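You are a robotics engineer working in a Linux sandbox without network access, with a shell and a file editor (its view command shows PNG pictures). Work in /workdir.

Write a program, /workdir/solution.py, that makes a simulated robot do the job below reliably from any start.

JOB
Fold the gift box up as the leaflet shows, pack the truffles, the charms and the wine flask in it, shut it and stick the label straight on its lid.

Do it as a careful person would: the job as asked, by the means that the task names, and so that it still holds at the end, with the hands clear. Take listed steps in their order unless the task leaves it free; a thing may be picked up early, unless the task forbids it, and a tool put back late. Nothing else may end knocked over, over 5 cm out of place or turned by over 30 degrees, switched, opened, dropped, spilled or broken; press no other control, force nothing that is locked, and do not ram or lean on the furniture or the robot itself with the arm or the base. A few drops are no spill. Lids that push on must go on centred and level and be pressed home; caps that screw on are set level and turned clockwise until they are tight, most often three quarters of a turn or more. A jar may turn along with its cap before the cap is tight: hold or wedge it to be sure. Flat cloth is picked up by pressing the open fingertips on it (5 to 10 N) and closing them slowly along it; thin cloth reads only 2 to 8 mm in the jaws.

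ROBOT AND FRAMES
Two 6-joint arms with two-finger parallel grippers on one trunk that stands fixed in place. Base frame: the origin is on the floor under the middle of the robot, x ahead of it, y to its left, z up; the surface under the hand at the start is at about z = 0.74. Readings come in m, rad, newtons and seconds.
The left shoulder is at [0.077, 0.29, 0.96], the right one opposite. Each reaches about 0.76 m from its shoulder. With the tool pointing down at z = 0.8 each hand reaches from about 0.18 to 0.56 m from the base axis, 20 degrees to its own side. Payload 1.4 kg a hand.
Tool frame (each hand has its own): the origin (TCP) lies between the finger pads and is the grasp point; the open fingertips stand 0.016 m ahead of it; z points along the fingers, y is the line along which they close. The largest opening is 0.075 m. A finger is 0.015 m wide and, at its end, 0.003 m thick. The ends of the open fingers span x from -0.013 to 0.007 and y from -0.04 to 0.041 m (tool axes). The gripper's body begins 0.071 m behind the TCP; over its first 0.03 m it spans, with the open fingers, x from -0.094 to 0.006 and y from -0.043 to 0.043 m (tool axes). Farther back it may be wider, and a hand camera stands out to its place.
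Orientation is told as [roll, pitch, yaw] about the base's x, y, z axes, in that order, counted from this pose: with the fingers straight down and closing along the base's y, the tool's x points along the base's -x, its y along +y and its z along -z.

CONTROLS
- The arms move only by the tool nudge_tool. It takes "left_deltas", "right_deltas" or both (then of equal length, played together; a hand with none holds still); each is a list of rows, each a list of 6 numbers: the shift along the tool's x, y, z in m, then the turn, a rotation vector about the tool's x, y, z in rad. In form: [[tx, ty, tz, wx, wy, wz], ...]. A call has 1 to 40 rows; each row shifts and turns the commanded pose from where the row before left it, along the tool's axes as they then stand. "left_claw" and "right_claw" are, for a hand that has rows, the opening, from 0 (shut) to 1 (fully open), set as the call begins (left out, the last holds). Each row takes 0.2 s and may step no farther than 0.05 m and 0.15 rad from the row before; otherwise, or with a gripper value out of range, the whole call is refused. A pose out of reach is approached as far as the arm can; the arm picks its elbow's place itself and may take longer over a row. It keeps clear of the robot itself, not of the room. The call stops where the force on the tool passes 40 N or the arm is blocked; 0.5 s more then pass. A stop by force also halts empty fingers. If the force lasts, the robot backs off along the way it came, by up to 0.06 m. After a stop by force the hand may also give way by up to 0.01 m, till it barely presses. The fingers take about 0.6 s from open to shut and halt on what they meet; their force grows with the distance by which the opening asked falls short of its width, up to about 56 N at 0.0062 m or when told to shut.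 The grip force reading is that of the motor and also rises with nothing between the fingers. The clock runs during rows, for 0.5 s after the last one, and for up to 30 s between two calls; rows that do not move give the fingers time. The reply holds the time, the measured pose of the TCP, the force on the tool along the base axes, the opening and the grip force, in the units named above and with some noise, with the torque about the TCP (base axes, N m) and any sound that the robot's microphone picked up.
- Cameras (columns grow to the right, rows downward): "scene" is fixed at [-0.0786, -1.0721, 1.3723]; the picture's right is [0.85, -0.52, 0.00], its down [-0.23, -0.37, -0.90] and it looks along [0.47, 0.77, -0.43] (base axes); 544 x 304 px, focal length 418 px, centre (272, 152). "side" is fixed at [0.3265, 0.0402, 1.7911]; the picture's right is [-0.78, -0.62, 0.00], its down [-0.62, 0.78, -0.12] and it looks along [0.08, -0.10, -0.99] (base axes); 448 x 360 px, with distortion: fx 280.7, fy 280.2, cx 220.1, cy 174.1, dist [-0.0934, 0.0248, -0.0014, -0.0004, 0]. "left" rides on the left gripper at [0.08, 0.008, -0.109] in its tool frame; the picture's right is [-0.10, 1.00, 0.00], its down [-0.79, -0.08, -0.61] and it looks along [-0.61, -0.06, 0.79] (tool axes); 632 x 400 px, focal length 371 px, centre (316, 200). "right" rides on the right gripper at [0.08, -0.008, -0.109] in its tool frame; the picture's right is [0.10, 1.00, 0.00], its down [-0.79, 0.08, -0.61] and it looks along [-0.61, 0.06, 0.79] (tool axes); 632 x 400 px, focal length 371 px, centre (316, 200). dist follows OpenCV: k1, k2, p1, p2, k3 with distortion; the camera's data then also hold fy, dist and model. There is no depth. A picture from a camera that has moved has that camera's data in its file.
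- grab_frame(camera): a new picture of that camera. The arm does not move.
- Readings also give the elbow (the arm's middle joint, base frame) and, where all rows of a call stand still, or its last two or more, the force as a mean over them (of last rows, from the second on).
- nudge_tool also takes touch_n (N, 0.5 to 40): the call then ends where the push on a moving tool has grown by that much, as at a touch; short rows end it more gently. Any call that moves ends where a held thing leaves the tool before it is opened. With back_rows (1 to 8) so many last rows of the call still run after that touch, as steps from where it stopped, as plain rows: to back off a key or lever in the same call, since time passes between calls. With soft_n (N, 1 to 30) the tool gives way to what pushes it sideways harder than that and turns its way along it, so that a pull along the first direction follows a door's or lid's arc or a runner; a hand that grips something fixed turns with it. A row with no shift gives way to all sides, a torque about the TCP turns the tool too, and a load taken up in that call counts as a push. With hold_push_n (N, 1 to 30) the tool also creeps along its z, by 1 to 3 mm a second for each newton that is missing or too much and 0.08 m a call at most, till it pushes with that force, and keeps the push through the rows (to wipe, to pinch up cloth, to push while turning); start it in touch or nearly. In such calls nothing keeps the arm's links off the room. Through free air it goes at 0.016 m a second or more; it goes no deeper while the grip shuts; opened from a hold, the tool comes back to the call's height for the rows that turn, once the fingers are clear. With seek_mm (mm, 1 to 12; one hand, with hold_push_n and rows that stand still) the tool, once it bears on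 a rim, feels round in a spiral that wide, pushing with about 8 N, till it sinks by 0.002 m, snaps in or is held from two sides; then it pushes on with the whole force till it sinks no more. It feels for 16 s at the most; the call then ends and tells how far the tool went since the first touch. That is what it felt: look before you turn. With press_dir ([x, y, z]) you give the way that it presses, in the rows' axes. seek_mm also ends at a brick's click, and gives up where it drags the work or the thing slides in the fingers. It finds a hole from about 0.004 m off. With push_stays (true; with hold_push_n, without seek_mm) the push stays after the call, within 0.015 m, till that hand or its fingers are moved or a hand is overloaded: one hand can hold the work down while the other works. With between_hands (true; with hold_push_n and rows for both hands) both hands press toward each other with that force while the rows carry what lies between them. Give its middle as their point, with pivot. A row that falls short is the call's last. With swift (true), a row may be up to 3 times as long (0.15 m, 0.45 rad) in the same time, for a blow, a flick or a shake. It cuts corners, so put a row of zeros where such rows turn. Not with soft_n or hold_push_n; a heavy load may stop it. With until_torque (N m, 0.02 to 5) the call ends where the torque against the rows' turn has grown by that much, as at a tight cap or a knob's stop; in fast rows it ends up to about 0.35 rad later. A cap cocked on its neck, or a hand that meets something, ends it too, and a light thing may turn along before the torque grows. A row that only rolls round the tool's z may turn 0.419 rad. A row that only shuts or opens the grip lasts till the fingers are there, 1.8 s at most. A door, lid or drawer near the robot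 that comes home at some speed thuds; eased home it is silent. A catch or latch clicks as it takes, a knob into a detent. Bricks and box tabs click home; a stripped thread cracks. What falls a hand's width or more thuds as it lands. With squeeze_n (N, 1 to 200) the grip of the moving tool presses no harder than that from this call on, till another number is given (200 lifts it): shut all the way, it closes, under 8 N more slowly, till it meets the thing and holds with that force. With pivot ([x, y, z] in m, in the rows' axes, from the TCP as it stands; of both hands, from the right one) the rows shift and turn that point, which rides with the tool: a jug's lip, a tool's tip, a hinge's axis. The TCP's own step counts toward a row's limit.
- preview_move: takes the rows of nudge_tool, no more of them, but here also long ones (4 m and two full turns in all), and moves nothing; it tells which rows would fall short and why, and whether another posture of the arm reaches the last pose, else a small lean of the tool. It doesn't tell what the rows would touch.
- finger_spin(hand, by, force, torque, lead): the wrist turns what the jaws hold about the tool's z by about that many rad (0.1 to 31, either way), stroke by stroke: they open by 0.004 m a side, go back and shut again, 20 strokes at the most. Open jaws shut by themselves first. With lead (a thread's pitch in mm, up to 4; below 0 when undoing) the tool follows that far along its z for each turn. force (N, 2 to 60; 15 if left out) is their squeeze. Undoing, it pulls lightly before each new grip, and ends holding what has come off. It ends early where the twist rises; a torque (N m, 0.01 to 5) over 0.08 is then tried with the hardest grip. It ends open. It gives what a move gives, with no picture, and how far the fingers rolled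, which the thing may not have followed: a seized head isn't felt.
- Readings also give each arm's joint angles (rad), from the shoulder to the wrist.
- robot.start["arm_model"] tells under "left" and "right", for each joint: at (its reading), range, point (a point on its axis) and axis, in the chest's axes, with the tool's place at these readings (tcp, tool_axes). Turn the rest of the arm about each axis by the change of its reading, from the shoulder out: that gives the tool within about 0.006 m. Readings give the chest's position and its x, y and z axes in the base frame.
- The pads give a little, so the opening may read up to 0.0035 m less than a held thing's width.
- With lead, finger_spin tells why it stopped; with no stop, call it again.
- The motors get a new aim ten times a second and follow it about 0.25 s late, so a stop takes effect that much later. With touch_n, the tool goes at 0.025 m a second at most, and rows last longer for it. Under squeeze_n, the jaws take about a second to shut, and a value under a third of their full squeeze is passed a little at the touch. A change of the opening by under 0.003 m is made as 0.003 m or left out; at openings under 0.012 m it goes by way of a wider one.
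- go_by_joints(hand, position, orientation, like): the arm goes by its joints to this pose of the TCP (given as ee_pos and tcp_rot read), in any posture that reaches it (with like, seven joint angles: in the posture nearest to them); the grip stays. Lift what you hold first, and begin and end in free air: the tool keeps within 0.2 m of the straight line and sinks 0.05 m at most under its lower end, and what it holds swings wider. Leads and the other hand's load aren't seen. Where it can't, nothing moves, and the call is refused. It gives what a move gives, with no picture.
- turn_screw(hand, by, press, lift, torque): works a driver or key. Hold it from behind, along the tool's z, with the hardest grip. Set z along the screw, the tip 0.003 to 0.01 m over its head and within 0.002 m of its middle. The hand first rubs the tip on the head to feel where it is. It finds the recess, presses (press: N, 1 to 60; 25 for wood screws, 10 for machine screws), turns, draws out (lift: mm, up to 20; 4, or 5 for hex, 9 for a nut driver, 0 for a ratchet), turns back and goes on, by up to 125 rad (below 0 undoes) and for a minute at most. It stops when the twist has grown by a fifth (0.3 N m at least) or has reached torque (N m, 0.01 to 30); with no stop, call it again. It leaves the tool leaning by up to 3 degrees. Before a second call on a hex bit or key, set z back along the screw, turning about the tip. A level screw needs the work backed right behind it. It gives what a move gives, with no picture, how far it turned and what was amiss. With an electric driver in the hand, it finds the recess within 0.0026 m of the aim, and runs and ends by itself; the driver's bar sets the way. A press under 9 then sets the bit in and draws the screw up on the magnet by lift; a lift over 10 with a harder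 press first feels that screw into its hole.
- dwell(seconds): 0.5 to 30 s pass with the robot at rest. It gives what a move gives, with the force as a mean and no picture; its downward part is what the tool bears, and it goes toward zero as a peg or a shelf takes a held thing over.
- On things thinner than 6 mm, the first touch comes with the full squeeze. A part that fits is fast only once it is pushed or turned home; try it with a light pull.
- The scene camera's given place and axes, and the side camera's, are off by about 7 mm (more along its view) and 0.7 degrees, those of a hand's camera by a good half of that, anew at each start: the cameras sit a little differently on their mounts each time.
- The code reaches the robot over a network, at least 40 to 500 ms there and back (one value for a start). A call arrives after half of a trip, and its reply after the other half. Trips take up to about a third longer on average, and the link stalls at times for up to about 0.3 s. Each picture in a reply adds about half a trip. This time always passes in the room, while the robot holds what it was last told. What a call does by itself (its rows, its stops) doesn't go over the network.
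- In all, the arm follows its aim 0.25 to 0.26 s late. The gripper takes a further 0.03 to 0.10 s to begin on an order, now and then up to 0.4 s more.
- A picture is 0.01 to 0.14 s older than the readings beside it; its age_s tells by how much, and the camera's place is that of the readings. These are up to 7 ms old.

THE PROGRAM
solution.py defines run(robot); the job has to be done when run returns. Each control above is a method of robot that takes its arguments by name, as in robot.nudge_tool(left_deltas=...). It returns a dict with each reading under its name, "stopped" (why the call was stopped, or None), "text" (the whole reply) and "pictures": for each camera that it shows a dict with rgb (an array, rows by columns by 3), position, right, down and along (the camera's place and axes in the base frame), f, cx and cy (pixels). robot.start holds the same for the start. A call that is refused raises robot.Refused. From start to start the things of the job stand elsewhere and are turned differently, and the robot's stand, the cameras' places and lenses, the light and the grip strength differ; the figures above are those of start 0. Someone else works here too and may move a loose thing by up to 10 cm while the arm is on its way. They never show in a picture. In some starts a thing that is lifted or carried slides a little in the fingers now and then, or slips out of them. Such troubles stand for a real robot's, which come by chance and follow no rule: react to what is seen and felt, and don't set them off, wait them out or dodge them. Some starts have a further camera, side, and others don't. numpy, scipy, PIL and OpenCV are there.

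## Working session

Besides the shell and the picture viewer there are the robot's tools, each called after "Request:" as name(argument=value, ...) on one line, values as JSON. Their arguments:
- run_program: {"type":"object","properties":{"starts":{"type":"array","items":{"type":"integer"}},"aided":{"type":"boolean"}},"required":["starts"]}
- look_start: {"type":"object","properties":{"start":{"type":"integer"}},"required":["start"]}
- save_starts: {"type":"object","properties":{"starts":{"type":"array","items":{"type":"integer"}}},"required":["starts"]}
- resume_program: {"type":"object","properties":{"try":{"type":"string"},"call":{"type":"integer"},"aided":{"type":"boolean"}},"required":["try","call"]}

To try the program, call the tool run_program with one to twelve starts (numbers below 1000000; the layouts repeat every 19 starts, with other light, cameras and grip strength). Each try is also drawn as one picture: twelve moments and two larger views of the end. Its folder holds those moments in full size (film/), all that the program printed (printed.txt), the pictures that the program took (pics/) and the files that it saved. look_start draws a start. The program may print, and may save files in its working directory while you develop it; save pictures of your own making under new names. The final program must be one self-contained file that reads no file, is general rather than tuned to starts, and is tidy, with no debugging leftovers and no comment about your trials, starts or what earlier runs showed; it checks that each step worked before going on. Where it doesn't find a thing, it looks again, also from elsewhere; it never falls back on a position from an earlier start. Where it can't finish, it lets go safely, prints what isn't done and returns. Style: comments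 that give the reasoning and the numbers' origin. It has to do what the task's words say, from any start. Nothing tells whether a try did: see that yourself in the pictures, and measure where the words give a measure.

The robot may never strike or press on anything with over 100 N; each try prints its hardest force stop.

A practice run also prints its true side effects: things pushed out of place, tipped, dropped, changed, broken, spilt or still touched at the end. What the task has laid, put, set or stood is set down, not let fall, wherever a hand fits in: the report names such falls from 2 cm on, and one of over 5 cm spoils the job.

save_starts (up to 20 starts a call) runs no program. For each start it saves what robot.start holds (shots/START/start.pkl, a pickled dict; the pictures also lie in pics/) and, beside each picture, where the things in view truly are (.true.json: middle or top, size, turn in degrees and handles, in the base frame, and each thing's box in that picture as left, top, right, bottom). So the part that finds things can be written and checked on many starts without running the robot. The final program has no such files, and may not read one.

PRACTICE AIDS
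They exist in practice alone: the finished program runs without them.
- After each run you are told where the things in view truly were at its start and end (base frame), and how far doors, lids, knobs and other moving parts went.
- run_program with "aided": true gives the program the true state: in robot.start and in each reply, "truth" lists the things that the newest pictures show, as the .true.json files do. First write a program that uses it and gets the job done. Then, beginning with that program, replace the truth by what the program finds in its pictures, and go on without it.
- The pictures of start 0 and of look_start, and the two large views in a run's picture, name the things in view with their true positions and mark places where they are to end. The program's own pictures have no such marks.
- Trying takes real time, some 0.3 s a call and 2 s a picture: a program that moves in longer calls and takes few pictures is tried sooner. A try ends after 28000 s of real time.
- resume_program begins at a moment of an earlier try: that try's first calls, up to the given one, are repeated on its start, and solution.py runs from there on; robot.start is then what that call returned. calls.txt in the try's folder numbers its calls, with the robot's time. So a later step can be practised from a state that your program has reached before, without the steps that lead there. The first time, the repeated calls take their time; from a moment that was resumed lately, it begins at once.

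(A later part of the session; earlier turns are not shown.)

```bash
cd /workdir; cat src/a_geom.py src/b_arm.py
```

```text
import copy
import functools
import itertools
import re

import cv2
import numpy as np
from scipy.ndimage import map_coordinates
from scipy.optimize import least_squares, minimize
from scipy.spatial.transform import Rotation

# Lengths are in mm and angles in degrees, unless a name says otherwise.
# The "box frame" has its origin under the middle of the box's floor, X toward
# the lid (away from the robot), Y to the left and Z up from the table.
LEFT, RIGHT = 1, -1
NAME = {LEFT: "left", RIGHT: "right"}
TABLE_Z = 740.0
FINGERS_DOWN = np.diag([-1.0, 1.0, -1.0])
TIP = np.array([0.0, 0.0, 16.0])        # end of the shut fingers, tool frame
OPENING = 75.0


# ---------------------------------------------------------------- rigid motions

def expm(rotvec):
    return cv2.Rodrigues(np.asarray(rotvec, float))[0]


def logm(R):
    return Rotation.from_matrix(R).as_rotvec()


def pose(R=None, p=(0, 0, 0)):
    T = np.eye(4)
    if R is not None:
        T[:3, :3] = R
    T[:3, 3] = p
    return T


def inv(T):
    return pose(T[:3, :3].T, -T[:3, :3].T @ T[:3, 3])


def apply(T, points):
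    return np.asarray(points, float) @ T[:3, :3].T + T[:3, 3]


def turn_z(angle):
    return expm([0, 0, np.radians(angle)])


def planar(x, y, yaw, z=TABLE_Z):
    return pose(turn_z(yaw), (x, y, z))


def yaw_of(T):
    return np.degrees(np.arctan2(T[1, 0], T[0, 0]))


def about(point, rotvec_deg):
    """A turn about an axis through `point`."""
    R = expm(np.radians(rotvec_deg))
    return pose(R, point - R @ np.asarray(point, float))


def corners(xs, ys, zs):
    return np.array(list(itertools.product(xs, ys, zs)), float)


def clearance(points, block):
    """How far the nearest point keeps outside an upright block, given by its corners."""
    beyond = np.maximum(block.min(0) - points, points - block.max(0))
    return (np.linalg.norm(np.maximum(beyond, 0), axis=1) + np.minimum(beyond.max(1), 0)).min()


def cosd(a):
    return np.cos(np.radians(a))


def sind(a):
    return np.sin(np.radians(a))


def attitude(yaw, lean_x=0.0, lean_y=0.0):
    """Fingers down and turned by yaw; then the wrist leans toward +X and +Y."""
    return expm(np.radians([-lean_y, lean_x, 0])) @ turn_z(yaw) @ FINGERS_DOWN


class Chain:
    """One arm's kinematics, from the model that the robot gives at the start."""
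    JOINTS = [0, 1, 3, 4, 5, 6]         # the third of the seven readings is a dummy

    def __init__(self, model, chest):
        self.at = np.array(model["at"])[self.JOINTS]
        self.range = np.array(model["range"])[self.JOINTS]
        self.points = apply(chest, 1e3 * np.array(model["point"])[self.JOINTS])
        axes = np.array(model["axis"])[self.JOINTS] @ chest[:3, :3].T
        self.axes = axes / np.linalg.norm(axes, axis=1)[:, None]
        R = Rotation.from_matrix(np.array(model["tool_axes"]).T).as_matrix()
        self.tool = chest @ pose(R, 1e3 * np.array(model["tcp"]))

    def forward(self, q):
        """The tool's pose, the Jacobian and a point on each joint's axis."""
        T, axes, points = np.eye(4), [], []
        for axis, point, angle in zip(self.axes, self.points, q - self.at):
            axes.append(T[:3, :3] @ axis)
            points.append(apply(T, point))
            R = expm(axis * angle)
            T = T @ pose(R, point - R @ point)
        T, axes, points = T @ self.tool, np.array(axes), np.array(points)
        return T, np.vstack([np.cross(axes, T[:3, 3] - points).T, axes.T]), points

    def inverse(self, goal, q):
        """Joint angles for a pose, searched from q, and what is left over in mm."""
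        scale = np.array([1, 1, 1, 300, 300, 300.0])
        for _ in range(40):
            T, J, _ = self.forward(q)
            e = scale * np.r_[goal[:3, 3] - T[:3, 3], logm(goal[:3, :3] @ T[:3, :3].T)]
            if np.abs(e).max() < 0.01:
                break
            J = J * scale[:, None]
            step = np.linalg.solve(J.T @ J + 10 * np.eye(6), J.T @ e)
            q = np.clip(q + step * min(1, 0.4 / np.abs(step).max()), *self.range.T)
        return q, np.linalg.norm(e)


# ---------------------------------------------------------------- the box blank

def _both(half):
    return half + [(x, -y) for x, y in half[::-1]]


def _make_panels():
    """name: (parent, point on the crease, axis that folds it up, flat outline)."""
    panels = {
        "floor": (None, None, None, _both([(-56.5, 93.4), (56.5, 93.4)])),
        "front": ("floor", (-56.5, 0), (0, 1), _both([(-127.5, 90), (-56.5, 90)])),
        "back": ("floor", (56.5, 0), (0, -1), _both([(56.5, 90), (127.5, 90)])),
        "lid": ("back", (127.5, 0), (0, -1), _both([(127.5, 82), (237, 82)])),
        "tuck": ("lid", (237, 0), (0, -1),
                 _both([(237, 77), (278, 77), (289, 74), (297, 66), (300, 55)])),
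    }
    ear = [(60, 90), (60, 140.8), (110, 140.8), (123.3, 117), (125.5, 90)]
    wing = [(129, 82), (131, 92), (135.5, 103), (142.7, 113.5), (152, 124), (163, 134),
            (175.5, 143), (208, 143), (230, 82)]
    for s in (LEFT, RIGHT):
        for name, parent, y, outline in (
                ("front ear", "front", 90, [(-x, y) for x, y in ear]),
                ("back ear", "back", 90, ear),
                ("wing", "lid", 82, wing),
                ("outer", "floor", 93.4, [(-58.4, 93.4), (-58.4, 164.4), (58.4, 164.4), (58.4, 93.4)]),
                ("top", ("outer", s), 164.4, [(-54.6, 164.4), (-54.6, 171.2), (54.6, 171.2), (54.6, 164.4)]),
                ("inner", ("top", s), 171.2,
                 [(-54.6, 171.2), (-51, 239.5), (51, 239.5), (54.6, 171.2)])):
            panels[name, s] = (parent, (0, s * y), (s, 0), [(u, s * v) for u, v in outline])
    return panels


PANELS = _make_panels()
CARD = (-0.2, 2.8)                      # heights of the flat card's two red faces


def panel_poses(angles, panels=PANELS):
    """For each panel, the motion from its flat place to its folded one."""
    poses = {}
    for name, (parent, point, axis, _) in panels.items():
        if parent is None:
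            poses[name] = np.eye(4)
            continue
        turn = angles.get(name, 0.0) * np.array([*axis, 0.0])
        poses[name] = poses[parent] @ about((*point, 1.0), turn)
    return poses


def lowest(R, width=0.0):
    """The corner of the fingertips (11 mm wide, 3 mm thick) that touches down first."""
    tips = corners((-6, 5.5), (-width / 2 - 2.5, width / 2 + 2.5), [16])
    heights = tips @ R[2]
    return tips[heights < heights.min() + 0.3].mean(0)


# ---------------------------------------------------------------- moving the arms

# Joint stiffness in N mm/rad: the motors' gains (from the lag of the readings
# under load), less a quarter for the links' own flex.
STIFFNESS = 0.75e3 * np.array([300, 330, 400, 17, 14, 10.0])

# The robot keeps its hands off the shelf that the arms stand on, and off their feet.
SHELF = corners((-160, 160), (-420, 420), (812, 847))
BODY = [SHELF] + [corners((40, 112), (250 * s, 330 * s), (847, 1000)) for s in NAME]


def hand_hulls(width):
    """Convex pieces that cover a gripper, in its tool frame; the fingers come first."""
    # Sections of a finger: z, x of its sloping side, thickness.
    sections = ((16, -6, 3), (0, -19, 6), (-21, -37, 17), (-41, -63, 25), (-55, -92, 26))
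    fingers = [np.array([(x, g * (width / 2 + y), z) for z, slope, thick in sections[k:k + 2]
                         for x, y in ((slope, 0), (slope, 0.7 * thick), (6, 0), (6, thick))], float)
               for g in (-1, 1) for k in range(len(sections) - 1)]
    return fingers + [corners((-95, 5), (-55, 55), (-57, -101)),        # racks and body
                      corners((-76, -12), (-32, 32), (-100, -230)),     # wrist motors
                      corners((-20, 98), (-26, 26), (-90, -130))]       # camera on its arm


@functools.cache
def hand_points(width):
    """The corners of those pieces, and the points half way between them."""
    return np.vstack([(a + b) / 2 for hull in hand_hulls(width)
                      for a, b in itertools.combinations_with_replacement(hull, 2)])


class Trouble(Exception):
    """A step did not go as it should."""


class Way:
    """A waypoint: the tool's point `point` is at p, and exerts `force` (N) there.

    `step` is the travel per row of 0.2 s on the way to it, `rest` the rows spent there.
    """

    def __init__(self, R, p, point=TIP, force=(0, 0, 0), step=40.0, rest=0):
        self.R, self.p = R, np.array(p, float)
        self.point, self.force = np.array(point, float), np.array(force, float)
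        self.step, self.rest = step, rest

    def pose(self):
        return pose(self.R, self.p - self.R @ self.point)

    def within(self, frame):
        R = frame[:3, :3]
        return Way(R @ self.R, apply(frame, self.p), self.point, R @ self.force,
                   self.step, self.rest)

    def but(self, by=(0, 0, 0), back=0.0, **changes):
        """The same waypoint, shifted, or drawn back along the fingers."""
        way = Way(self.R, self.p + by - back * self.R[:, 2], self.point, self.force, self.step)
        for name, value in changes.items():
            setattr(way, name, np.array(value, float) if name == "force" else value)
        return way

    def rows_from(self, last):
        travel = np.linalg.norm(self.p - apply(last.pose(), self.point))
        turn = np.linalg.norm(logm(last.R.T @ self.R))
        load = np.linalg.norm(self.force - last.force)
        return max(1, int(np.ceil(max(travel / self.step, turn / 0.125, load / 8) - 1e-6)))

    def blend(self, last, t):
        start = apply(last.pose(), self.point)
        return Way(last.R @ expm(t * logm(last.R.T @ self.R)), start + t * (self.p - start),
                   self.point, last.force + t * (self.force - last.force))


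class Arm:
    """One arm: what it was told, what it reads and where it truly is."""

    def __init__(self, side, reply):
        self.side, self.name = side, NAME[side]
        chest = pose(np.array(reply["chest axes"]).T, 1e3 * np.array(reply["chest position"]))
        self.chain = Chain(reply["arm_model"][self.name], chest)
        self.offsets = np.zeros(6)      # true joint angles less the readings
        self.shift = np.zeros(3)        # what is left over near the present work
        self.mount = None               # the hand camera's pose in the tool frame
        self.update(reply)
        self.rebase(self.read)

    def update(self, reply):
        R = Rotation.from_euler("xyz", reply[self.name + "_tcp_rot"]).as_matrix()
        self.read = pose(R @ FINGERS_DOWN, 1e3 * np.array(reply[self.name + "_ee_pos"]))
        self.q = np.array(reply[self.name + "_joint angles"])[Chain.JOINTS]
        self.width = 1e3 * reply[self.name + "_width"]
        self.felt = np.array(reply[self.name + "_force"])

    def rebase(self, told):
        """Plans on from where the tool is; the robot counts its next rows from `told`."""
        self.told, self.q_told = told, self.q + self.offsets
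        T = self.true()
        self.way = Way(T[:3, :3], apply(T, TIP))

    def true(self):
        T = self.chain.forward(self.q + self.offsets)[0]
        return pose(None, self.shift) @ T @ inv(self.chain.forward(self.q)[0]) @ self.read

    def correct(self, by):
        """The tool has been found to lie `by` from where it was thought to be."""
        self.shift = self.shift + by
        self.way = self.way.but(by)

    def astray(self):
        return np.linalg.norm(apply(self.true(), self.way.point) - self.way.p) > 8

    def aimed(self, way, q):
        """The readings to ask for: the soft joints must be aimed past a point to push on it."""
        wrench = np.r_[way.force, np.cross(way.R @ way.point, way.force)]
        return q + self.chain.forward(q)[1].T @ wrench / STIFFNESS - self.offsets

    def command(self, way):
        self.q_told, _ = self.chain.inverse(pose(None, -self.shift) @ way.pose(), self.q_told)
        return self.chain.forward(self.aimed(way, self.q_told))[0]

    def shortfall(self, ways, frame, margin=4.0, width=OPENING):
        """By about how many mm the waypoints are out of reach, or too near the robot's body.

        `margin` is the degrees that each joint is to have to spare.
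        """
        q, (low, high), worst = self.chain.at, self.chain.range.T, 0.0
        for way in ways:
            way = way.within(frame)
            q, miss = self.chain.inverse(way.pose(), q)
            both = np.array([q, self.aimed(way, q)])
            spare = np.degrees(np.minimum(both - low, high - both).min())
            hand = apply(self.chain.forward(both[1])[0], hand_points(width))
            near = min(clearance(hand, block) for block in BODY)
            worst = max(worst, miss - 0.5 + 3 * max(margin - spare, 0), 8 - near)
        return worst

    def reaches(self, ways, frame, margin=4.0):
        return self.shortfall(ways, frame, margin) <= 0


class Rig:
    """Plays lists of waypoints on one arm or both."""

    def __init__(self, robot):
        self.robot = robot
        self.arm = {s: Arm(s, robot.start) for s in NAME}
        self.clicks = 0

    def call(self, tool, **arguments):
        reply = getattr(self.robot, tool)(**arguments)
        for arm in self.arm.values():
            arm.update(reply)
        for line in reply["text"].splitlines():
            self.clicks += line.count("click") if line.startswith("heard") else 0
        return reply

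    def play(self, paths, opening=None, **options):
        """Moves through paths = {side: [Way, ...]}, given in the base frame.

        Two paths run in step, waypoint by waypoint. `opening` = {side: mm} is set first.
        Gives why the move ended early, or None.
        """
        poses = {s: [] for s in paths}
        for k in range(max(map(len, paths.values()))):
            ways = {s: path[min(k, len(path) - 1)] for s, path in paths.items()}
            n = max(way.rows_from(self.arm[s].way) for s, way in ways.items())
            rest = max(path[k].rest for path in paths.values() if k < len(path))
            for s, way in ways.items():
                arm = self.arm[s]
                poses[s] += [arm.command(way.blend(arm.way, (i + 1) / n)) for i in range(n)]
                poses[s] += [poses[s][-1]] * rest
                arm.way = way
        for s, width in (opening or {}).items():
            options[NAME[s] + "_claw"] = float(np.clip(width / OPENING, 0, 1))
        return self._send(poses, options)

    def _send(self, poses, options):
        """Sends the poses in calls of at most 40 rows."""
        restarts = 0
        while any(poses.values()):
            poses = self._split({s: [self.arm[s].told] + p for s, p in poses.items()})
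            deltas = {NAME[s] + "_deltas": self._rows([self.arm[s].told] + p[:40])
                      for s, p in poses.items()}
            reply = self.call("nudge_tool", **deltas, **options)
            why, sent = reply["stopped"], 40
            # Only the last row matters: the arm gets past one on the way as well as it can.
            last = str(len(next(iter(deltas.values()))))
            short = [name for name, rows in re.findall(r"(left|right) hand out of reach[^:]*: row ([\d, ]+)",
                                                       reply["text"]) if last in re.findall(r"\d+", rows)]
            for s, p in poses.items():
                self.arm[s].told = self.arm[s].read if why or NAME[s] in short else p[:40][-1]
            if "held thing left" in str(why) and restarts < 4:
                # Card that gives in the jaws is reported so too; the steps check their grips.
                row = re.search(r"stopped in row (\d+)", reply["text"])
                sent, restarts = int(row.group(1)) - 1 if row else 0, restarts + 1
            elif why or any(self.arm[s].astray() for s, p in poses.items() if NAME[s] in short and len(p) <= 40):
                for s in poses:
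                    self.arm[s].rebase(self.arm[s].told)
                return why or "a pose is out of reach"
            poses = {s: p[sent:] for s, p in poses.items()}
        return None

    @staticmethod
    def _split(poses):
        """The poses after the first, with more put in where a step is too long for a row."""
        out = {s: [] for s in poses}
        for k in range(1, len(next(iter(poses.values())))):
            steps = {s: inv(p[k - 1]) @ p[k] for s, p in poses.items()}
            n = max(1 + int(max(np.linalg.norm(d[:3, 3]) / 49,
                                np.linalg.norm(logm(d[:3, :3])) / 0.148))
                    for d in steps.values())
            for s, d in steps.items():
                out[s] += [poses[s][k - 1] @ pose(expm(logm(d[:3, :3]) * t), d[:3, 3] * t)
                           for t in np.arange(1, n + 1) / n]
        return out

    @staticmethod
    def _rows(poses):
        steps = [inv(a) @ b for a, b in zip(poses, poses[1:])]
        return [[*map(float, d[:3, 3] / 1e3), *map(float, logm(d[:3, :3]))] for d in steps]
```

```bash
cd /workdir; cat src/d_worker.py src/x_dev.py
```

```text
# ---------------------------------------------------------------- eye and hand together

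BASE = np.eye(4)
SETTLE = 8          # rows at rest: after a quick move the hand arrives a second after its readings
NEAR, FAR = (-30, 150, 145), (-40, 205, 165)    # places to look from; FAR takes in a whole side flap


class Worker(Rig):
    """Keeps track of where things are, and moves the hands in the box's frame."""

    def __init__(self, robot):
        super().__init__(robot)
        self.box = Thing(PANELS, red_card, CARD, solid=False)
        self.tray = Thing.block((270, 150), grey, (0, 12))
        self.feeder = Thing.block((120, 118), grey, (0, 75))
        self.scene = camera_pose(robot.start["pictures"]["scene"])
        self.screens = []               # hulls that hide parts of the box from the cameras
        self.room = [0.0, 1e3]          # x between which the table is free
        self.holds = {}                 # side: (the box frame that it keeps to, its waypoint)
        for arm in self.arm.values():
            arm.mount = inv(arm.read) @ camera_pose(robot.start["pictures"][arm.name])

    # ------------------------------------------------------------ moving

    def frame(self, side):
        """A hand that holds the box must not follow each new estimate, or it would drag it."""
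        return self.holds[side][0] if side in self.holds else self.box.frame

    def go(self, side, ways, opening=None, frame=None, **options):
        self.both({side: ways}, None if opening is None else {side: opening}, frame, **options)

    def both(self, paths, opening=None, frame=None, **options):
        paths = {s: [way.within(self.frame(s) if frame is None else frame) for way in path]
                 for s, path in paths.items()}
        why = self.play(paths, opening, **options)
        if why:
            raise Trouble(why)

    def wait(self, seconds):
        self.call("dwell", seconds=seconds)

    def park(self, *sides):
        """Out of the other arm's way, over the tray or the feeder."""
        self.both({s: [Way(attitude(-45 * s, 0, 15 * s), (310, 330 * s, TABLE_Z + 170))]
                   for s in sides}, frame=BASE)

    def withdraw(self, side):
        """Draws a free hand back along its fingers and up, from wherever it has got to."""
        self.arm[side].rebase(self.arm[side].told)
        way = self.arm[side].way.but(back=70, step=15)
        self.play({side: [way, way.but((0, 30 * side, max(0, TABLE_Z + 130 - way.p[2])))]})

    def leaning(self, side, ways, frame):
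        """The first of the waypoints that is in reach, with the wrist leant toward the shoulder if need be."""
        for lean, way in itertools.product((0, 5, 10, 15, 20, 27, 35), ways):
            toward = apply(inv(frame), self.arm[side].chain.points[0]) - way.p
            axis = np.cross((0, 0, 1), toward) / np.linalg.norm(toward[:2])
            leant = way.but(R=expm(np.radians(lean) * axis) @ way.R)
            if self.arm[side].reaches([leant], frame):
                return leant
        raise Trouble("a place is out of the %s arm's reach" % NAME[side])

    def touch(self, side, R, xy, height=0.0, point=TIP, force=10.0):
        """Presses on something of known height, and corrects the arm's height by it."""
        arm = self.arm[side]
        for _ in range(5):
            self.go(side, [Way(R, (*xy, height + 4), point, step=12),
                           Way(R, (*xy, height), point, (0, 0, -force), step=4, rest=2)])
            T = arm.true()
            low = apply(T, lowest(T[:3, :3], arm.width))[2] - TABLE_Z
            push = max(arm.felt[2], 0)
            # The links bend by 0.13 mm a newton, which the motors don't read.
            arm.shift[2] += height - low - 0.13 * push + (push < 4)
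            if push >= 4:
                return
        raise Trouble("the fingers don't find the table")

    # ------------------------------------------------------------ looking

    def view(self, side, picture=None, doubt=None, screened=True):
        """A picture from a hand's camera, or with side None from the scene camera."""
        name = NAME.get(side, "scene")
        picture = picture or self.robot.grab_frame(camera=name)["pictures"][name]
        if side is None:
            view = View(picture, self.scene, self.box.frame[:3, 3], doubt or (1.5, 0.2))
            view.hide([SHELF], 3)
        else:
            arm = self.arm[side]
            T = pose(None, -arm.shift) @ arm.true()
            view = View(picture, T @ arm.mount, apply(T, TIP), doubt or (4.0, 0.7))
            view.hide([apply(T, hull) for hull in hand_hulls(arm.width)[:-2]], 6)
        others = [hull for s in NAME if s != side for hull in robot_hulls(self.arm[s])]
        view.hide(others + self.screens * screened, 2 if side is None else 8)
        return view

    def settle(self, side, way, frame, opening=None):
        """Goes to a waypoint in free air, and comes to rest there for a picture."""
        self.go(side, [way.but(rest=SETTLE)], opening, frame)
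        arm = self.arm[side]
        if np.linalg.norm(arm.read[:3, 3] - arm.told[:3, 3]) > 4:       # it has lost count
            arm.rebase(arm.read)

    def aim(self, side, R, target, distance):
        """Puts a point of the base frame into the upper half of a hand's picture, above the fingers."""
        point = apply(self.arm[side].mount, (0, -0.24 * distance, distance))
        ways = [Way(turn_z(turn) @ R, target, point) for turn in (0, 20, -20)]
        T = self.leaning(side, ways, BASE).pose()
        self.settle(side, Way(T[:3, :3], apply(T, TIP)), BASE, OPENING)

    def adopt(self, side, view):
        """Takes over what a fit has found of the error in a hand's place."""
        arm = self.arm[side]
        arm.correct(view.pivot - apply(arm.true(), TIP))

    def look(self, side, creases=None, spot=NEAR):
        """Finds the box anew with a hand's camera, from that hand's side, and the scene camera.

        `creases` = {name: how far its angle may be off}. Gives the two views.
        """
        for k in range(3):
            X, Y, Z = spot
            lean = max(0, 14 - (Y - 150) / 4)       # near the box the other arm needs room
            ways = [Way(attitude(-90 * side, 0, lean * side), (X + ahead, side * (Y + 15 * k), Z + 30 * k))
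                    for ahead in (0, 25, 50, 80)]
            self.settle(side, self.leaning(side, ways, self.box.frame), self.box.frame, OPENING)
            views, before = [self.view(side), self.view(None)], copy.copy(self.box)
            if self.match(views, creases or {}, k):
                self.adopt(side, views[0])
                return views
            self.box = before
        raise Trouble("the box isn't seen")

    def match(self, views, creases, lost):
        """Fits the box to the views: first coarsely by area, then finely by its edges."""
        if lost:
            self.box.search(views, 40 if self.holds else 120, 18)
        for crease, doubt in creases.items():
            if doubt >= 8:
                self.box.measure(views, crease, np.arange(-4 * doubt, 4 * doubt + 1, 4))
        return self.box.fit(views, (8, 3), creases) > 0.7

    # ------------------------------------------------------------ finding the way about

    def calibrate(self):
        """Finds the blank, and from several views of it the errors of joints and cameras."""
        pictures = self.robot.start["pictures"]
        self.box.frame = planar(370, -40, 0)    # the middle of what both hands can reach
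        views = [self.view(s, pictures[NAME[s]], (12, 4)) for s in NAME]
        self.box.search(views + [self.view(None, pictures["scene"])], 190, 54, 12)
        self.park(LEFT, RIGHT)
        for _ in range(3):
            scene = self.view(None, doubt=(10, 0.8))
            self.box.search([scene], 110, 30)
            self.box.fit([scene], (30, 10), reaches=(8, 6, 4, 3, 3))
            guess, sights = self.box.frame, []
            for s in NAME:
                self.sight_blank(s, guess, sights)
            enough = all(sum(sight[0] == s for sight in sights) >= 3 for s in NAME)
            if enough and self.solve_offsets(guess, sights) < 5:
                break
        else:
            raise Trouble("the views of the blank don't agree")
        scene = self.view(None, doubt=(12, 0.8))
        self.box.fit([scene], (0.5, 0.2), reaches=(10, 8, 6, 4, 3, 3))
        self.scene = scene.T

    def sight_blank(self, s, guess, sights):
        """Adds views from one hand: its readings and its camera's pose over the blank."""
        arm, places = self.arm[s], []
        target = (np.clip(guess[0, 3], 330, 400), guess[1, 3] + 40 * s, TABLE_Z)
        for yaw, lean_x, lean_y, distance in ((-45, -15, 0, 320), (0, 0, 25, 300), (-45, 0, 40, 300),
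                                              (-90, 0, 25, 270), (-90, -5, 0, 250)):
            self.aim(s, attitude(s * yaw, lean_x, s * lean_y), target, distance)
            view, blank = self.view(s, doubt=(30, 10)), copy.copy(self.box)
            places.append(camera_place(view, arm.mount, arm.width))
            if places[-1] is not None:
                arm.mount[:3, 3] = np.median([p for p in places if p is not None], axis=0)
            for span in (70, 40, 40):
                blank.search([view], span, 12)
                if blank.fit([view], (0.01, 0.01), reaches=(45, 35, 25, 16, 10, 6, 4, 3, 3)) > 0.8:
                    # Beside the picture's own doubt, sag and play give 1.5 mm and half a degree.
                    doubt = blank.covariance[3:, 3:] + np.diag([1.5] * 3 + [0.5] * 3) ** 2
                    sights.append((s, arm.q, arm.read, inv(blank.frame) @ view.T,
                                   np.linalg.inv(np.linalg.cholesky(doubt))))
                    self.solve_offsets(guess, sights)
                    break
        self.park(s)

    def solve_offsets(self, guess, sights):
        """Sets the joint offsets and the blank's pose that explain the views best.

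        Gives the worst miss, in standard deviations.
        """

        def unpack(x):
            offsets = {LEFT: np.radians(x[:6]), RIGHT: np.radians(x[6:12])}
            return offsets, pose(None, (*x[12:14], 0)) @ guess @ pose(turn_z(x[14]))

        def misses(x):
            offsets, blank = unpack(x)
            rows = []
            for s, q, read, camera, weight in sights:
                chain, seen = self.arm[s].chain, blank @ camera @ inv(self.arm[s].mount)
                T = chain.forward(q + offsets[s])[0] @ inv(chain.forward(q)[0]) @ read
                turn = np.degrees(logm(T[:3, :3] @ seen[:3, :3].T))
                rows.append(weight @ np.r_[apply(T, TIP) - apply(seen, TIP), turn])
            return np.concatenate(rows)

        # Offsets are of a few degrees; the scene camera places the blank within 15 mm.
        prior = np.array([2, 2, 2.5, 3, 2, 4] * 2 + [15, 15, 1.0])
        x = least_squares(lambda x: np.r_[misses(x), x / prior], np.zeros(15)).x
        offsets, self.box.frame = unpack(x)
        for s, arm in self.arm.items():
            arm.offsets = offsets[s]
            arm.rebase(arm.told)
        return np.abs(misses(x)).max()

    def survey(self):
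        """Finds the tray and the label feeder, which the folding has to keep clear of."""
        self.tray.frame, self.feeder.frame = planar(400, 290, 0), planar(440, -430, 0)
        for s, thing, yaw in ((LEFT, self.tray, -90), (RIGHT, self.feeder, 0)):
            thing.search([self.view(None)], 170, 36)
            for k in range(4):
                self.aim(s, attitude(yaw), apply(thing.frame, (0, 0, thing.heights[1])), 340)
                thing.frame = planar(*thing.frame[:2, 3], 0)
                views = [self.view(s), self.view(None)]
                thing.search(views, 100 + 30 * k, 42)
                if thing.fit(views[:1], (15, 8)) > 0.6:
                    break
            else:
                raise Trouble("the tray or the label feeder isn't found")
            self.park(s)
        self.screens = self.feeder.hulls()
        # The table reaches at least as near as the things on it. The leaflet stands at its back.
        x = np.vstack(self.box.hulls())[:, 0]
        self.room = [min(x.min(), np.vstack(self.tray.hulls() + self.screens)[:, 0].min()),
                     max(x.max() + 20, 665)]

    # ------------------------------------------------------------ choosing where to work

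    def rehearse(self, work):
        """Plays `work` on a stand-in that only takes notes, in the box's frame.

        Gives each hand's waypoints, and points that the hands will sweep.
        """
        ways, widths, swept = {s: [] for s in NAME}, {s: 40 for s in NAME}, []

        def note(paths, opening=None, frame=None, **_):
            stand_in.clicks += 1
            widths.update(opening or {})
            for s, path in paths.items() if frame is None else ():
                swept.extend(apply(way.pose(), hand_points(widths[s])) for way in path)
                for way in path:
                    if not ways[s] or way.but(step=25).rows_from(ways[s][-1]) > 1:
                        ways[s].append(way)

        stand_in = copy.copy(self)
        stand_in.box, stand_in.holds, stand_in.both = copy.copy(self.box), dict(self.holds), note
        stand_in.wait = stand_in.touch = stand_in.look = lambda *_, **__: []
        work(stand_in)
        return ways, np.vstack(swept)

    def find_place(self, preferred, work):
        """The box frame nearest to `preferred` = (x, y, yaw) in which `work` can be done."""
        ways, swept = self.rehearse(work)
        swept = np.unique(4 * np.round(swept[swept[:, 2] < 90] / 4), axis=0)
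        card = np.vstack([apply(T, self.box.rim[name][:, 0])
                          for name, T in panel_poses(self.box.angles).items()])
        # The goods stand 25 mm high on the tray, and the label overhangs the feeder by 23.
        blocks = [(self.tray.frame, corners((-135, 135), (-75, 75), (-99, 12))),
                  (self.tray.frame, corners((-112, 112), (-55, 55), (-99, 25))),
                  (self.feeder.frame, corners((-83, 60), (-60, 60), (-99, 76)))]

        def cost(place):
            frame = planar(*place)
            short = [self.arm[s].shortfall(ways[s], frame, 6, 40) for s in NAME]
            short += [8 - clearance(apply(inv(T) @ frame, np.vstack([swept, card])), block)
                      for T, block in blocks]
            short += [min(self.room[0], 270) - apply(frame, self.box.outline["floor"])[:, 0].min(),
                      apply(frame, card)[:, 0].max() - self.room[1]]
            return 10 * np.maximum(short, 0).sum() + np.linalg.norm((place - preferred) * (1, 0.4, 2.5))

        start = np.array([preferred[0] + 15, self.box.frame[1, 3], preferred[2]])
        simplex = start + np.vstack([(0, 0, 0), np.diag([25, 40, 8])])
        return planar(*minimize(cost, start, method="Nelder-Mead", options={
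            "initial_simplex": simplex, "xatol": 2, "fatol": 4, "maxfev": 90}).x)

import pickle,sys,io,time
np.set_printoptions(precision=1,floatmode='fixed',suppress=True,linewidth=170)
LOG=open('dbg.txt','w')
def dbg(*a): print(*a,file=LOG,flush=True)
SHORT={'front wall':('F','front'),'back wall':('B','back'),'lid':('L','lid'),'tuck flap':('T','tuck')}
for s_ in NAME:
    for n_,k_,p_ in(('front ear','fe','front ear'),('back ear','be','back ear'),('outer wall','o','outer'),('wall top','t','top'),('inner wall','i','inner'),('lid wing','w','wing')): SHORT[NAME[s_]+' '+n_]=(NAME[s_][0]+k_,(p_,s_))
CODE={v[1]:v[0] for v in SHORT.values()}
def xyy(T): return np.array([T[0,3],T[1,3],yaw_of(T)])
def tframe(t,z=TABLE_Z): return planar(t['centre'][0]*1e3,t['centre'][1]*1e3,(t['yaw']+270)%360-180,z)
class _P(pickle.Pickler):
    def persistent_id(s,o):
        if (isinstance(o,type) or type(o).__name__=='function') and globals().get(getattr(o,'__name__',None)) is o: return o.__name__
def dump(o,f): _P(open(f,'wb')).dump(o)
def undump(f,G=None):
    class U(pickle.Unpickler):
        def persistent_load(s,n): return (G or globals())[n]
    return U(open(f,'rb')).load()
def jpg(p): return dict(p,rgb=cv2.imencode('.png',np.asarray(p['rgb']))[1])
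class Hooks:
    base=0;nview=0;keep=True
    def init_dev(s): s.truth={};s.note(s.robot.start)
    def note(s,r):
        for t in r.get('truth') or []: s.truth[t['name']]=dict(t,seen=r.get('time_s'))
        s.now=r.get('time_s') or getattr(s,'now',0)
    def tang(s): return {SHORT[n[9:]][1]:t['now'] for n,t in s.truth.items() if n[9:] in SHORT}
    def ttext(s):
        old={SHORT[n[9:]][1] for n,t in s.truth.items() if n[9:] in SHORT and (t['seen'] or 0)<s.now-.01};o=['%s%s%.0f'%(CODE[k],'=~'[k in old],v) for k,v in s.tang().items() if abs(v)>1.9];t=s.truth.get('gift box')
        if 'back' in old and t:
            for h in NAME:
                e=s.truth.get('gift box %s back ear'%NAME[h])
                if e and ('back ear',h) not in old:
                    p=apply(inv(tframe(t)),1e3*np.array(e['centre']));B=np.arange(30,100,.5);o.append('b=%.0f'%B[np.abs(56.5+36.2*cosd(B)-25.4*sind(e['now'])*sind(B)-p[0]).argmin()]);break
        return ' '.join(sorted(o))+(' box(%.0f %.0f y%.0f t%.0f)'%(*xyy(tframe(t)),t['tilt']) if t else '')
    def call(s,tool,**k):
        r=super().call(tool,**k);s.reply=r;s.note(r)
        ex=[l for l in r['text'].split('\n') if l and not l.startswith(('left_','right_','chest','time_s','left joints','right joints','stops so far'))]
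        if ex and tool!='grab_frame': dbg('   !!',' '.join(ex)[:200])
        return r
    def view(s,side,picture=None,doubt=None,screened=True):
        name=NAME.get(side,'scene')
        if not picture: r=s.robot.grab_frame(camera=name);s.note(r);picture=r['pictures'][name]
        if s.keep: s.nview+=1;dump(dict(side=side,pic=jpg(picture),state=s.state(),tag=getattr(s,'stage','')),'view%03d.pkl'%s.nview)
        return super().view(side,picture,doubt,screened)
    def state(s): return {k:v for k,v in s.__dict__.items() if k not in('robot','reply','watch','split')}
    def save(s,name):
        dump(s.state(),name+'.pkl');dbg('SAVED',name,'call',s.base+s.robot._n-1,'t=%.0f'%s.now)

def sh(a):
    return ' '.join('LR'[x<0] if x in(1,-1) and isinstance(x,int) else x if isinstance(x,str) else CODE.get(x,'') if isinstance(x,tuple) and isinstance(x[0],str) else '' for x in a if not isinstance(x,(dict,np.ndarray,Way,Thing,list)) and not callable(x))
def traced(name):
    def f(s,*a,**k):
        if 'both' in s.__dict__: return getattr(super(Dev,s),name)(*a,**k)
        old=getattr(s,'stage','');s.stage=name;c=s.base+s.robot._n-1
        if s.keep: dump(s.state(),'c%d.pkl'%c)
        try: r=getattr(super(Dev,s),name)(*a,**k)
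        except Trouble as t: dbg('%.0f c%d'%(s.now,c),name,sh(a),'TROUBLE',t,'|',s.ttext());raise
        finally: s.stage=old
        if name not in s.quiet: dbg('%.0f c%d'%(s.now,c),name,sh(a),'|',s.ttext())
        return r
    return f
class Dev(Hooks,Job):
    quiet=()
    def __init__(s,robot,state=None,base=0):
        if state:
            s.__dict__.update(undump('/workdir/runs/'+state+'.pkl'));s.robot=robot;s.base=base;s.note(robot.start)
        else: Job.__init__(s,robot);s.init_dev()
    def err(s,thing,name,mod=360,turn=0):
        t=s.truth.get(name)
        if not t: return ''
        e=xyy(thing.frame)-xyy(tframe(t));e[2]=(e[2]+turn+mod/2)%mod-mod/2;return '%s e(%.1f %.1f y%.1f)'%(name[-5:],*e)
    def aerr(s):
        T=s.tang();return ' '.join('%s%+.0f'%(CODE[k],s.box.angles.get(k,0)-v) for k,v in T.items() if abs(s.box.angles.get(k,0)-v)>2.5)
    def look(s,side,*a,**k):
        r=super().look(side,*a,**k);dbg('    look','LR'[side<0],'v%d q%.2f'%(s.nview-1,getattr(s,'q_',0)),s.err(s.box,'gift box')[5:],s.aerr(),'sh',s.arm[side].shift);return r
    watch=()
    split=()
    def play(s,paths,*a,**k):
        if s.stage in s.split and len(paths)==1 and len(next(iter(paths.values())))>1:
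            (h,W),=paths.items()
            for w in W:
                r=s.play({h:[w]},*a,**k)
                if r: break
            return r
        r=super().play(paths,*a,**k)
        if s.stage in s.watch:
            o=[]
            for h in paths:
                A=s.arm[h];F=inv(s.frame(h));o.append('%s %s>%s F%s w%.0f'%('LR'[h<0],apply(F,A.way.p).round().astype(int),apply(F@A.true(),A.way.point).round().astype(int),A.felt.round().astype(int),A.width))
            dbg('      c%d'%(s.base+s.robot._n-1),*o,'|',s.ttext())
        return r
    stage=''
    def settle(s,side,way,frame,opening=None):
        a=s.arm[side];s.go(side,[way.but(rest=SETTLE)],opening,frame);d=np.linalg.norm(a.read[:3,3]-a.told[:3,3])
        if d>2.5: dbg('    settle off %.1f'%d)
        if d>4: a.rebase(a.read)
    def match(s,views,*a):
        r=super().match(views,*a);s.q_=np.concatenate([s.box.edges(v,3)[4] for v in views]).mean() if hasattr(views[0],'T') else 1
        if not r: dbg('    nomatch v%d %.2f'%(s.nview-1,s.q_))
        return r
    def calibrate(s):
        super().calibrate();dbg('%.0f cal'%s.now,s.err(s.box,'gift box'),*[np.degrees(a.offsets) for a in s.arm.values()])
    def survey(s):
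        super().survey();dbg('%.0f survey'%s.now,s.err(s.tray,'gift tray',180),s.err(s.feeder,'label feeder',90))
    def find_item(s,item):
        r=super().find_item(item);n=[k for k,v in s.goods.items() if v is item][0];dbg('    item v%d'%s.nview,s.err(item,n,180,90*(n=='wine flask')),'sh',s.arm[1].shift);return r
    def find_label(s):
        super().find_label();dbg('    label v%d'%s.nview,s.err(s.label,'label',180),'sh',s.arm[-1].shift)
    def main(s,first=0,last=99):
        for k,(what,step) in list(enumerate(s.steps()))[first:last+1]:
            try: step()
            except (Trouble,s.robot.Refused) as t: print('STOP',what,t);dbg('STOP',what,t);return False
            s.save('s%d'%(k+1))
        if last>=99: s.stand_back()
        dbg('END',s.ttext(),*[(n,t['centre'],t['yaw'],t['tilt']) for n,t in s.truth.items() if n in('truffles','charms','wine flask','label')]);return True
for n_ in 'make_room lift_front flip fold_back_ear fold_front_ear raise_flap pinch_wall right_back_wall roll_wall lock_wall seat_wall carry pack_item fold_wing fold_tuck close_lid peel_label lay_label press_label'.split(): setattr(Dev,n_,traced(n_))
```

```bash
cd /workdir; cat src/f_pack.py src/g_run.py
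```

```text
# ---------------------------------------------------------------- packing, shutting, labelling

LID_TOP = 71.5
LABEL_PLACE = pose(None, (0, -18, LID_TOP))     # on the leaflet it lies right of the lid's middle
LABEL_ON_FEEDER = pose(None, (-43, 0, 75))      # it overhangs toward the robot
# The way from the tray into the box leads round the lid's wing.
PACK_ROUTE = [Way(attitude(-90), p, step=30)
              for p in ((10, 200, 105), (-25, 150, 105), (-15, 60, 105), (0, 0, 105))]


def on_tuck(lid, tuck):
    """The motions of the tuck flap and of the lid, from their flat places."""
    poses = panel_poses({"back": 89, "lid": lid, "tuck": tuck})
    return poses["tuck"], poses["lid"]


def label_ways(R):
    """The outermost of the waypoints by which the label is peeled off or laid on."""
    return [Way(R, p) for p in ((-66, 0, 40), (-52, 0, 0), (-22, 0, 0), (20, 0, 90))]


class Job(Folder):
    """Packs, shuts and labels the folded box."""

    def __init__(self, robot):
        super().__init__(robot)
        self.goods = make_goods()
        self.label = Thing.block((80, 70), white, (0, 0.2))
        self.stack = 3.0                # height of the floor, or of the goods on it

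    # ------------------------------------------------------------ the goods

    def item_grip(self, item):
        """The frame in which to take one of the goods, either way round, and the grip in it."""
        first = 180 * (abs(yaw_of(item.frame)) > 90)
        for lean, turn in itertools.product((0, 6, 12, 18, 25, -6, -12), (0, 180)):
            # Leaning across the item, the jaws turn it square to them as they shut.
            grip = Way(attitude(-90, -lean * cosd(turn)), (0, 0, 8), step=12)
            frame = item.frame @ pose(turn_z(first + turn))
            if self.arm[LEFT].reaches([grip, grip.but((0, 0, 100))], frame):
                return frame, grip
        raise Trouble("it is out of reach")

    def find_item(self, item):
        """Finds one of the goods, on the tray or off it, and ends with the open hand over it."""
        for x, y in ((0, 0), (0, -130), (-100, 0), (100, 0), (0, 100)):
            centre = self.tray.frame[:3, 3] + (x, y, 0)
            self.aim(LEFT, attitude(-80), centre, 340)
            view = self.view(LEFT)
            view.hide(self.box.hulls(), 3)
            item.frame = planar(*centre[:2], 0)
            if item.search([view], 180, 180, 12, 15) < 0.3:
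                continue
            for height in (100, 34):
                item.search([view], 16, 12, 4)
                item.fit([view], (8, 6), reaches=(10, 6, 4, 3))
                spot = apply(inv(self.tray.frame), item.frame[:3, 3])
                item.frame[2, 3] = TABLE_Z - 5 * (abs(spot[0]) > 135 or abs(spot[1]) > 75)
                frame, grip = self.item_grip(item)
                self.go(LEFT, [grip.but((0, (height - 34) / 2, height), step=40, rest=SETTLE)], frame=frame)
                view = self.view(LEFT)
            if item.search([view], 20, 12, 4) > 0.2 and item.fit([view], (8, 6), reaches=(14, 10, 6, 4, 3)) > 0.5:
                self.adopt(LEFT, view)
                return item.frame @ pose(turn_z(180 * ((frame[:3, 0] @ item.frame[:3, 0]) < 0))), grip
        raise Trouble("it isn't found")

    def pack_item(self, name, Y):
        """Lays one of the goods on those that are in the box, lengthwise, with its middle at Y."""
        item, down = self.goods[name], attitude(-90)
        self.look(LEFT, {"lid": 3})
        frame, grip = self.find_item(item)
        self.go(LEFT, [grip.but(rest=1)], frame=frame)
        self.go(LEFT, [grip.but(rest=5)], 0, frame, squeeze_n=30)
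        try:
            self.check_grip()
            self.go(LEFT, [grip.but((0, 0, 12), step=6), grip.but((0, 0, 92), step=25)], frame=frame)
            self.check_grip()
            self.go(LEFT, PACK_ROUTE[:-1] + [Way(down, (-5, Y, 100), rest=3)])
            self.check_grip()
        except Trouble:
            self.go(LEFT, [self.arm[LEFT].way.but(rest=2)], OPENING, BASE, squeeze_n=200)
            raise
        laid = Way(down, (0, Y, self.stack + 3), step=4)
        self.go(LEFT, [laid.but((0, 0, 9), step=20), laid.but(force=(0, 0, -4), rest=1)])
        self.go(LEFT, [laid.but((0, 0, 1), rest=2)], 58, squeeze_n=200)
        self.go(LEFT, [Way(down, (0, Y, 70), step=20), Way(down, (-8, Y, 100), step=20), PACK_ROUTE[1]])
        self.stack += item.heights[1] - 5

    def check_grip(self):
        if not 38 < self.arm[LEFT].width < 56:      # the goods are 46 to 50 mm wide
            raise Trouble("it isn't in the jaws")

    def pack(self):
        def work(job):
            job.let_go(LEFT)
            job.go(LEFT, PACK_ROUTE + [PACK_ROUTE[-1].but((0, 0, -100))])

        # Turned to the left, the upright lid is out of the way of the left wrist.
        self.carry(LEFT, (358, 0, 27), work, 5)
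        self.let_go(LEFT)
        self.go(LEFT, [Way(wall_grip(LEFT).R, (-62, 90, 105)), Way(attitude(-90), (-62, 130, 105))])
        # The first lies to the left, as the fingers widen to the right; the others leave room
        # for a finger beside the left wall.
        for name, Y in zip(self.goods, (10, 0, -4)):
            self.attempt("packing the " + name, self.pack_item, name, Y, tries=4)

    # ------------------------------------------------------------ the lid

    def fold_wing(self, s):
        wing = "wing", s

        def at(angle, yaw, lean_x, lean_y, push=0.0, gap=4):
            # The push first swings the lid forward a little.
            p, normal = on_panel(wing, {"back": 89, "lid": 2.7 * push * cosd(angle), wing: angle},
                                 188, 130 * s, gap)
            return Way(attitude(yaw * s, lean_x, lean_y * s), p, force=push * normal, step=9)

        behind = at(0, 10, 0, 45, gap=16)
        self.go(s, [behind.but((-20, 75 * s, 20), step=40), behind.but((0, 45 * s, 12), step=20), behind], 0)
        self.go(s, [at(0, 10, 0, 45, 1), at(30, 25, -7, 43, 3), at(60, 42, -15, 40, 3), at(90, 55, -24, 36, 3),
                    at(120, 60, -32, 34, 3), at(148, 60, -38, 34, 3)])
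        self.wait(3)
        clear = at(85, 55, -24, 36, gap=14)
        self.go(s, [at(120, 60, -32, 34), clear, clear.but((-20, 60 * s, 20), step=20)])
        self.check(s, wing, 86, 70, {"lid": 4})

    def fold_tuck(self):
        """Takes the tuck flap from the side and twists it, with the lid drawn back against that."""

        def pinch(lid, tuck, push=0.0):
            T, lid_pose = on_tuck(lid, tuck)
            z, x = np.array([-sind(68), -cosd(68), 0]), np.array([-cosd(68), sind(68), 0])
            return Way(T[:3, :3] @ np.c_[x, np.cross(z, x), z], apply(T, (265, 40, 1.5)),
                       force=-push * lid_pose[:3, 2], step=14)

        lid, tuck = self.box.angles.get("lid", 0), self.box.angles.get("tuck", 0)
        grip = pinch(lid - 2, tuck + 12)
        self.go(LEFT, [grip.but((-50, 90, -20), 50, step=40), grip.but(back=50), grip], 50)
        self.go(LEFT, [grip.but(rest=3)], 0)
        self.go(LEFT, [pinch(-42 * t, 12 + 82 * t, 4.5) for t in (0.33, 0.67, 1)])
        self.wait(1)
        self.go(LEFT, [pinch(-12, 48)])
        self.go(LEFT, [pinch(-12, 48).but(rest=2), pinch(-16, 48).but(back=52),
                       pinch(-16, 48).but((-50, 100, -30), 52, step=40)], 40)
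        self.box.angles["lid"] = -12
        self.check(LEFT, "tuck", 48, 30, {"lid": 6})

    def close_lid(self):
        """One finger keeps the tuck flap in past the front wall, while the other brings the lid down."""

        def near(lid, tuck, width, push=0.0, gap=0.0, tilt=0):
            T = on_tuck(lid, tuck)[0]
            return Way(expm([0, np.radians(tilt), 0]) @ attitude(-90, 0, 22), apply(T, (281.5, 25, -0.5 - gap)),
                       (5.5, -width / 2, 16), push * T[:3, 2], 10)

        def far(lid, tilt, push=0.0, gap=0.0):
            T = on_tuck(lid, 0)[1]
            return Way(expm([0, np.radians(tilt), 0]) @ attitude(-90, 0, 22), apply(T, (191, 25, -0.5 - gap)),
                       (5.5, 31, 16), (0, 0, -push), 7)

        lid, tuck = self.box.angles["lid"], self.box.angles["tuck"]
        above = near(lid, tuck, 55, gap=30)
        self.go(LEFT, [above.but((-30, 140, 20), step=40), above.but((0, 0, 18), step=40), above,
                       near(lid, tuck, 55, gap=8)], 55)
        self.go(LEFT, [near(max(lid, l), max(tuck, t), 55, push) for l, t, push in
                       ((-9, 55, 1), (-3, 70, 2), (2, 85, 3), (3, 100, 3.5), (3, 112, 3.5))])
        self.go(LEFT, [near(max(lid, l), 116, 47, tilt=min(0, 31 - l)).but(force=(-0.5, 0, -4.5), rest=2 * (l == 5))
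                       for l in (5, 15, 30, 45, 55, 62, 68)], 47)
        self.go(LEFT, [far(70, -15, 4), far(72, 0, 5).but(rest=1), far(78, 3, 5), far(84, 3, 6), far(89, 3, 7),
                       far(91, 3, 10)], 62)
        self.wait(2)
        self.go(LEFT, [far(90, 3, gap=6), far(90, 3, gap=15), far(90, 3, gap=70).but(step=20)])
        self.box.angles.update({"tuck": 90, ("wing", LEFT): 90, ("wing", RIGHT): 90})
        self.check(LEFT, "lid", 90, 85)

    def shut(self):
        def work(job):
            job.look(RIGHT, {"lid": 3})
            job.attempt("folding a wing", job.fold_wing, RIGHT)
            job.take_front(RIGHT, front_grip(RIGHT, 42, 46, 48), 14)
            job.let_go(LEFT)
            job.go(LEFT, [Way(wall_grip(LEFT).R, (-62, 110, 110))])
            job.look(LEFT, {"lid": 3})
            job.attempt("folding a wing", job.fold_wing, LEFT)
            job.attempt("folding the tuck flap", job.fold_tuck)
            job.let_go(RIGHT)
            job.park(RIGHT)
            job.look(LEFT, {"lid": 4, "tuck": 6})
            job.attempt("shutting the lid", job.close_lid)

        def work_and_label(job):        # the shut box can't be gripped to move it again
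            work(job)
            job.go(RIGHT, [way.within(LABEL_PLACE) for way in label_ways(R)])

        self.label.frame = self.feeder.frame @ LABEL_ON_FEEDER
        R = self.label_attitude(0.02)
        self.look(LEFT, {"lid": 3})
        self.go(LEFT, [Way(attitude(-90), (-62, 130, 105)), Way(wall_grip(LEFT).R, (-62, 90, 105))])
        self.take_wall(LEFT, 8)
        self.carry(LEFT, (345, 0, 8), work_and_label, 14)
        work(self)

    # ------------------------------------------------------------ the label

    def find_label(self):
        for k in range(4):
            self.aim(RIGHT, attitude(0), apply(self.feeder.frame, (-20, 0, 75)), 230 + 40 * k)
            view = self.view(RIGHT, screened=False)
            self.feeder.search([view, self.view(None, screened=False)], 110, 24)
            self.feeder.fit([view], (15, 8))
            self.label.frame = self.feeder.frame @ LABEL_ON_FEEDER
            self.label.search([view], 12, 6, 3)
            if self.label.fit([view], (6, 4), reaches=(10, 6, 4, 3, 3)) > 0.6:
                return self.adopt(RIGHT, view)
        raise Trouble("the label isn't found")

    def label_attitude(self, box_weight):
        """The flattest attitude in which the right hand can take the label, and lay it."""
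        best, frames = np.inf, (self.label.frame, self.box.frame @ LABEL_PLACE)
        for pitch, heading, roll in itertools.product((52, 58, 64, 70), (0, 12, -12, 24, -24), (1, -1)):
            z, x = turn_z(heading)[:, 0], -roll * turn_z(heading)[:, 1]
            R = expm([0, np.radians(pitch), 0]) @ np.c_[x, np.cross(z, x), z]
            short = [self.arm[RIGHT].shortfall(label_ways(R), frame, 4, 36) for frame in frames]
            cost = short[0] + box_weight * short[1] + (pitch + abs(heading)) / 20
            if cost < best:
                best, choice = cost, R
                self.lab = np.round(short).tolist(), pitch, heading, roll
        return choice

    def peel_label(self, R):
        """Lifts the overhanging end with the lower finger, shuts on it, and peels the label off."""

        def lower(X, z, width):
            return Way(R, (X, 0, z), (0, -np.sign(R[2, 1]) * width / 2, 16), step=4)

        self.go(RIGHT, [Way(R, (-55, 0, 45), rest=SETTLE)], 36, self.label.frame)
        view = self.view(RIGHT, screened=False)
        if self.label.fit([view], (3, 2), reaches=(14, 10, 6, 4, 3, 3)) < 0.6:
            raise Trouble("the label has been moved")
        self.adopt(RIGHT, view)
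        frame = self.label.frame
        self.go(RIGHT, [Way(R, (-46, 0, 6), step=15), lower(-52, -10, 36).but(step=8), lower(-38, -10, 36),
                        lower(-34, -3, 36), lower(-30, 1, 36), lower(-24, 5, 18).but(rest=1)], frame=frame)
        # Shut on at once, the label would stand on edge between the pads.
        self.go(RIGHT, [lower(-24, 5, 18).but(rest=3), lower(-23, 5, 0).but(rest=1)], 18, frame)
        self.go(RIGHT, [lower(-23, 5, 0).but(rest=4)], 0, frame)
        self.go(RIGHT, [Way(R, (z / 2 - 25, 0, z), step=4) for z in (18, 32, 48, 65, 90)], frame=frame)
        self.view(RIGHT, screened=False)

    def lay_label(self, R):
        """Sets the far edge down first, and rolls the label on along the path of peeling."""
        frame = self.box.frame @ LABEL_PLACE
        lower = (0, -np.sign(R[2, 1]) * 7, 16)
        self.go(RIGHT, [Way(R, (4, -100, 85), step=30), Way(R, (0, 0, 62), step=20, rest=SETTLE)], frame=frame)
        self.view(RIGHT)
        self.go(RIGHT, [Way(R, (0.53 * z - 26, 0, z), step=4, rest=1) for z in (50, 44, 34, 20, 6)], frame=frame)
        self.go(RIGHT, [Way(R, (-26, 0, 4), lower, step=3, rest=2), Way(R, (-56, 0, 6), lower, step=5),
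                        Way(R, (-66, 0, 40), lower, step=12)], 14, frame)

    def press_label(self):
        """Dabs the label down all over; rubbing would drag the light box along."""
        R = attitude(45, -15)
        self.go(RIGHT, [Way(R, (30, 0, 25), lowest(R))], 0, self.label.frame)
        for X, Y in itertools.product((28, 0, -32), (0, -24, 24)):
            above = Way(R, (X, Y, 8), lowest(R), step=14)
            self.go(RIGHT, [above, above.but((0, 0, -8), force=(0, 0, -7), step=4, rest=2), above.but(step=5)],
                    frame=self.label.frame)
        self.go(RIGHT, [Way(R, (-30, -30, 80), lowest(R))], frame=self.label.frame)

    def stick_label(self):
        self.park(LEFT)
        self.look(RIGHT)
        self.find_label()
        R = self.label_attitude(1)
        self.peel_label(R)
        self.lay_label(R)
        self.label.frame = self.box.frame @ LABEL_PLACE
        self.press_label()
        self.aim(RIGHT, attitude(45), self.label.frame[:3, 3], 220)
        self.view(RIGHT)

    def prepare(self):
        self.calibrate()
        self.survey()

    def steps(self):
        return [("finding the things", self.prepare),
                ("raising the front and back walls", self.raise_walls),
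                ("folding the ears in", self.fold_left_ears),
                ("folding the left side wall", self.fold_left_side),
                ("folding the right side wall", self.fold_right_side),
                ("packing the goods", self.pack),
                ("shutting the box", self.shut),
                ("sticking the label on", self.stick_label)]

    def stand_back(self):
        """Lets go of the box where it stands, and takes both hands away."""
        for s in NAME:
            try:
                self.arm[s].rebase(self.arm[s].told)
                if s in self.holds:
                    self.go(s, [self.arm[s].way.but(rest=3)], max(28, self.arm[s].width), BASE)
                    del self.holds[s]
                if self.arm[s].way.p[2] < TABLE_Z + 160:
                    self.withdraw(s)
                self.park(s)
            except (Trouble, self.robot.Refused):
                print("The %s hand could not be taken away." % NAME[s])


def run(robot):
    job = Job(robot)
    steps = job.steps()
    for k, (_, step) in enumerate(steps):
        try:
            step()
        except (Trouble, robot.Refused) as trouble:
            print("Stopped (%s). Not done: %s." % (trouble, ", ".join(what for what, _ in steps[k:])))
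            break
    job.stand_back()
```

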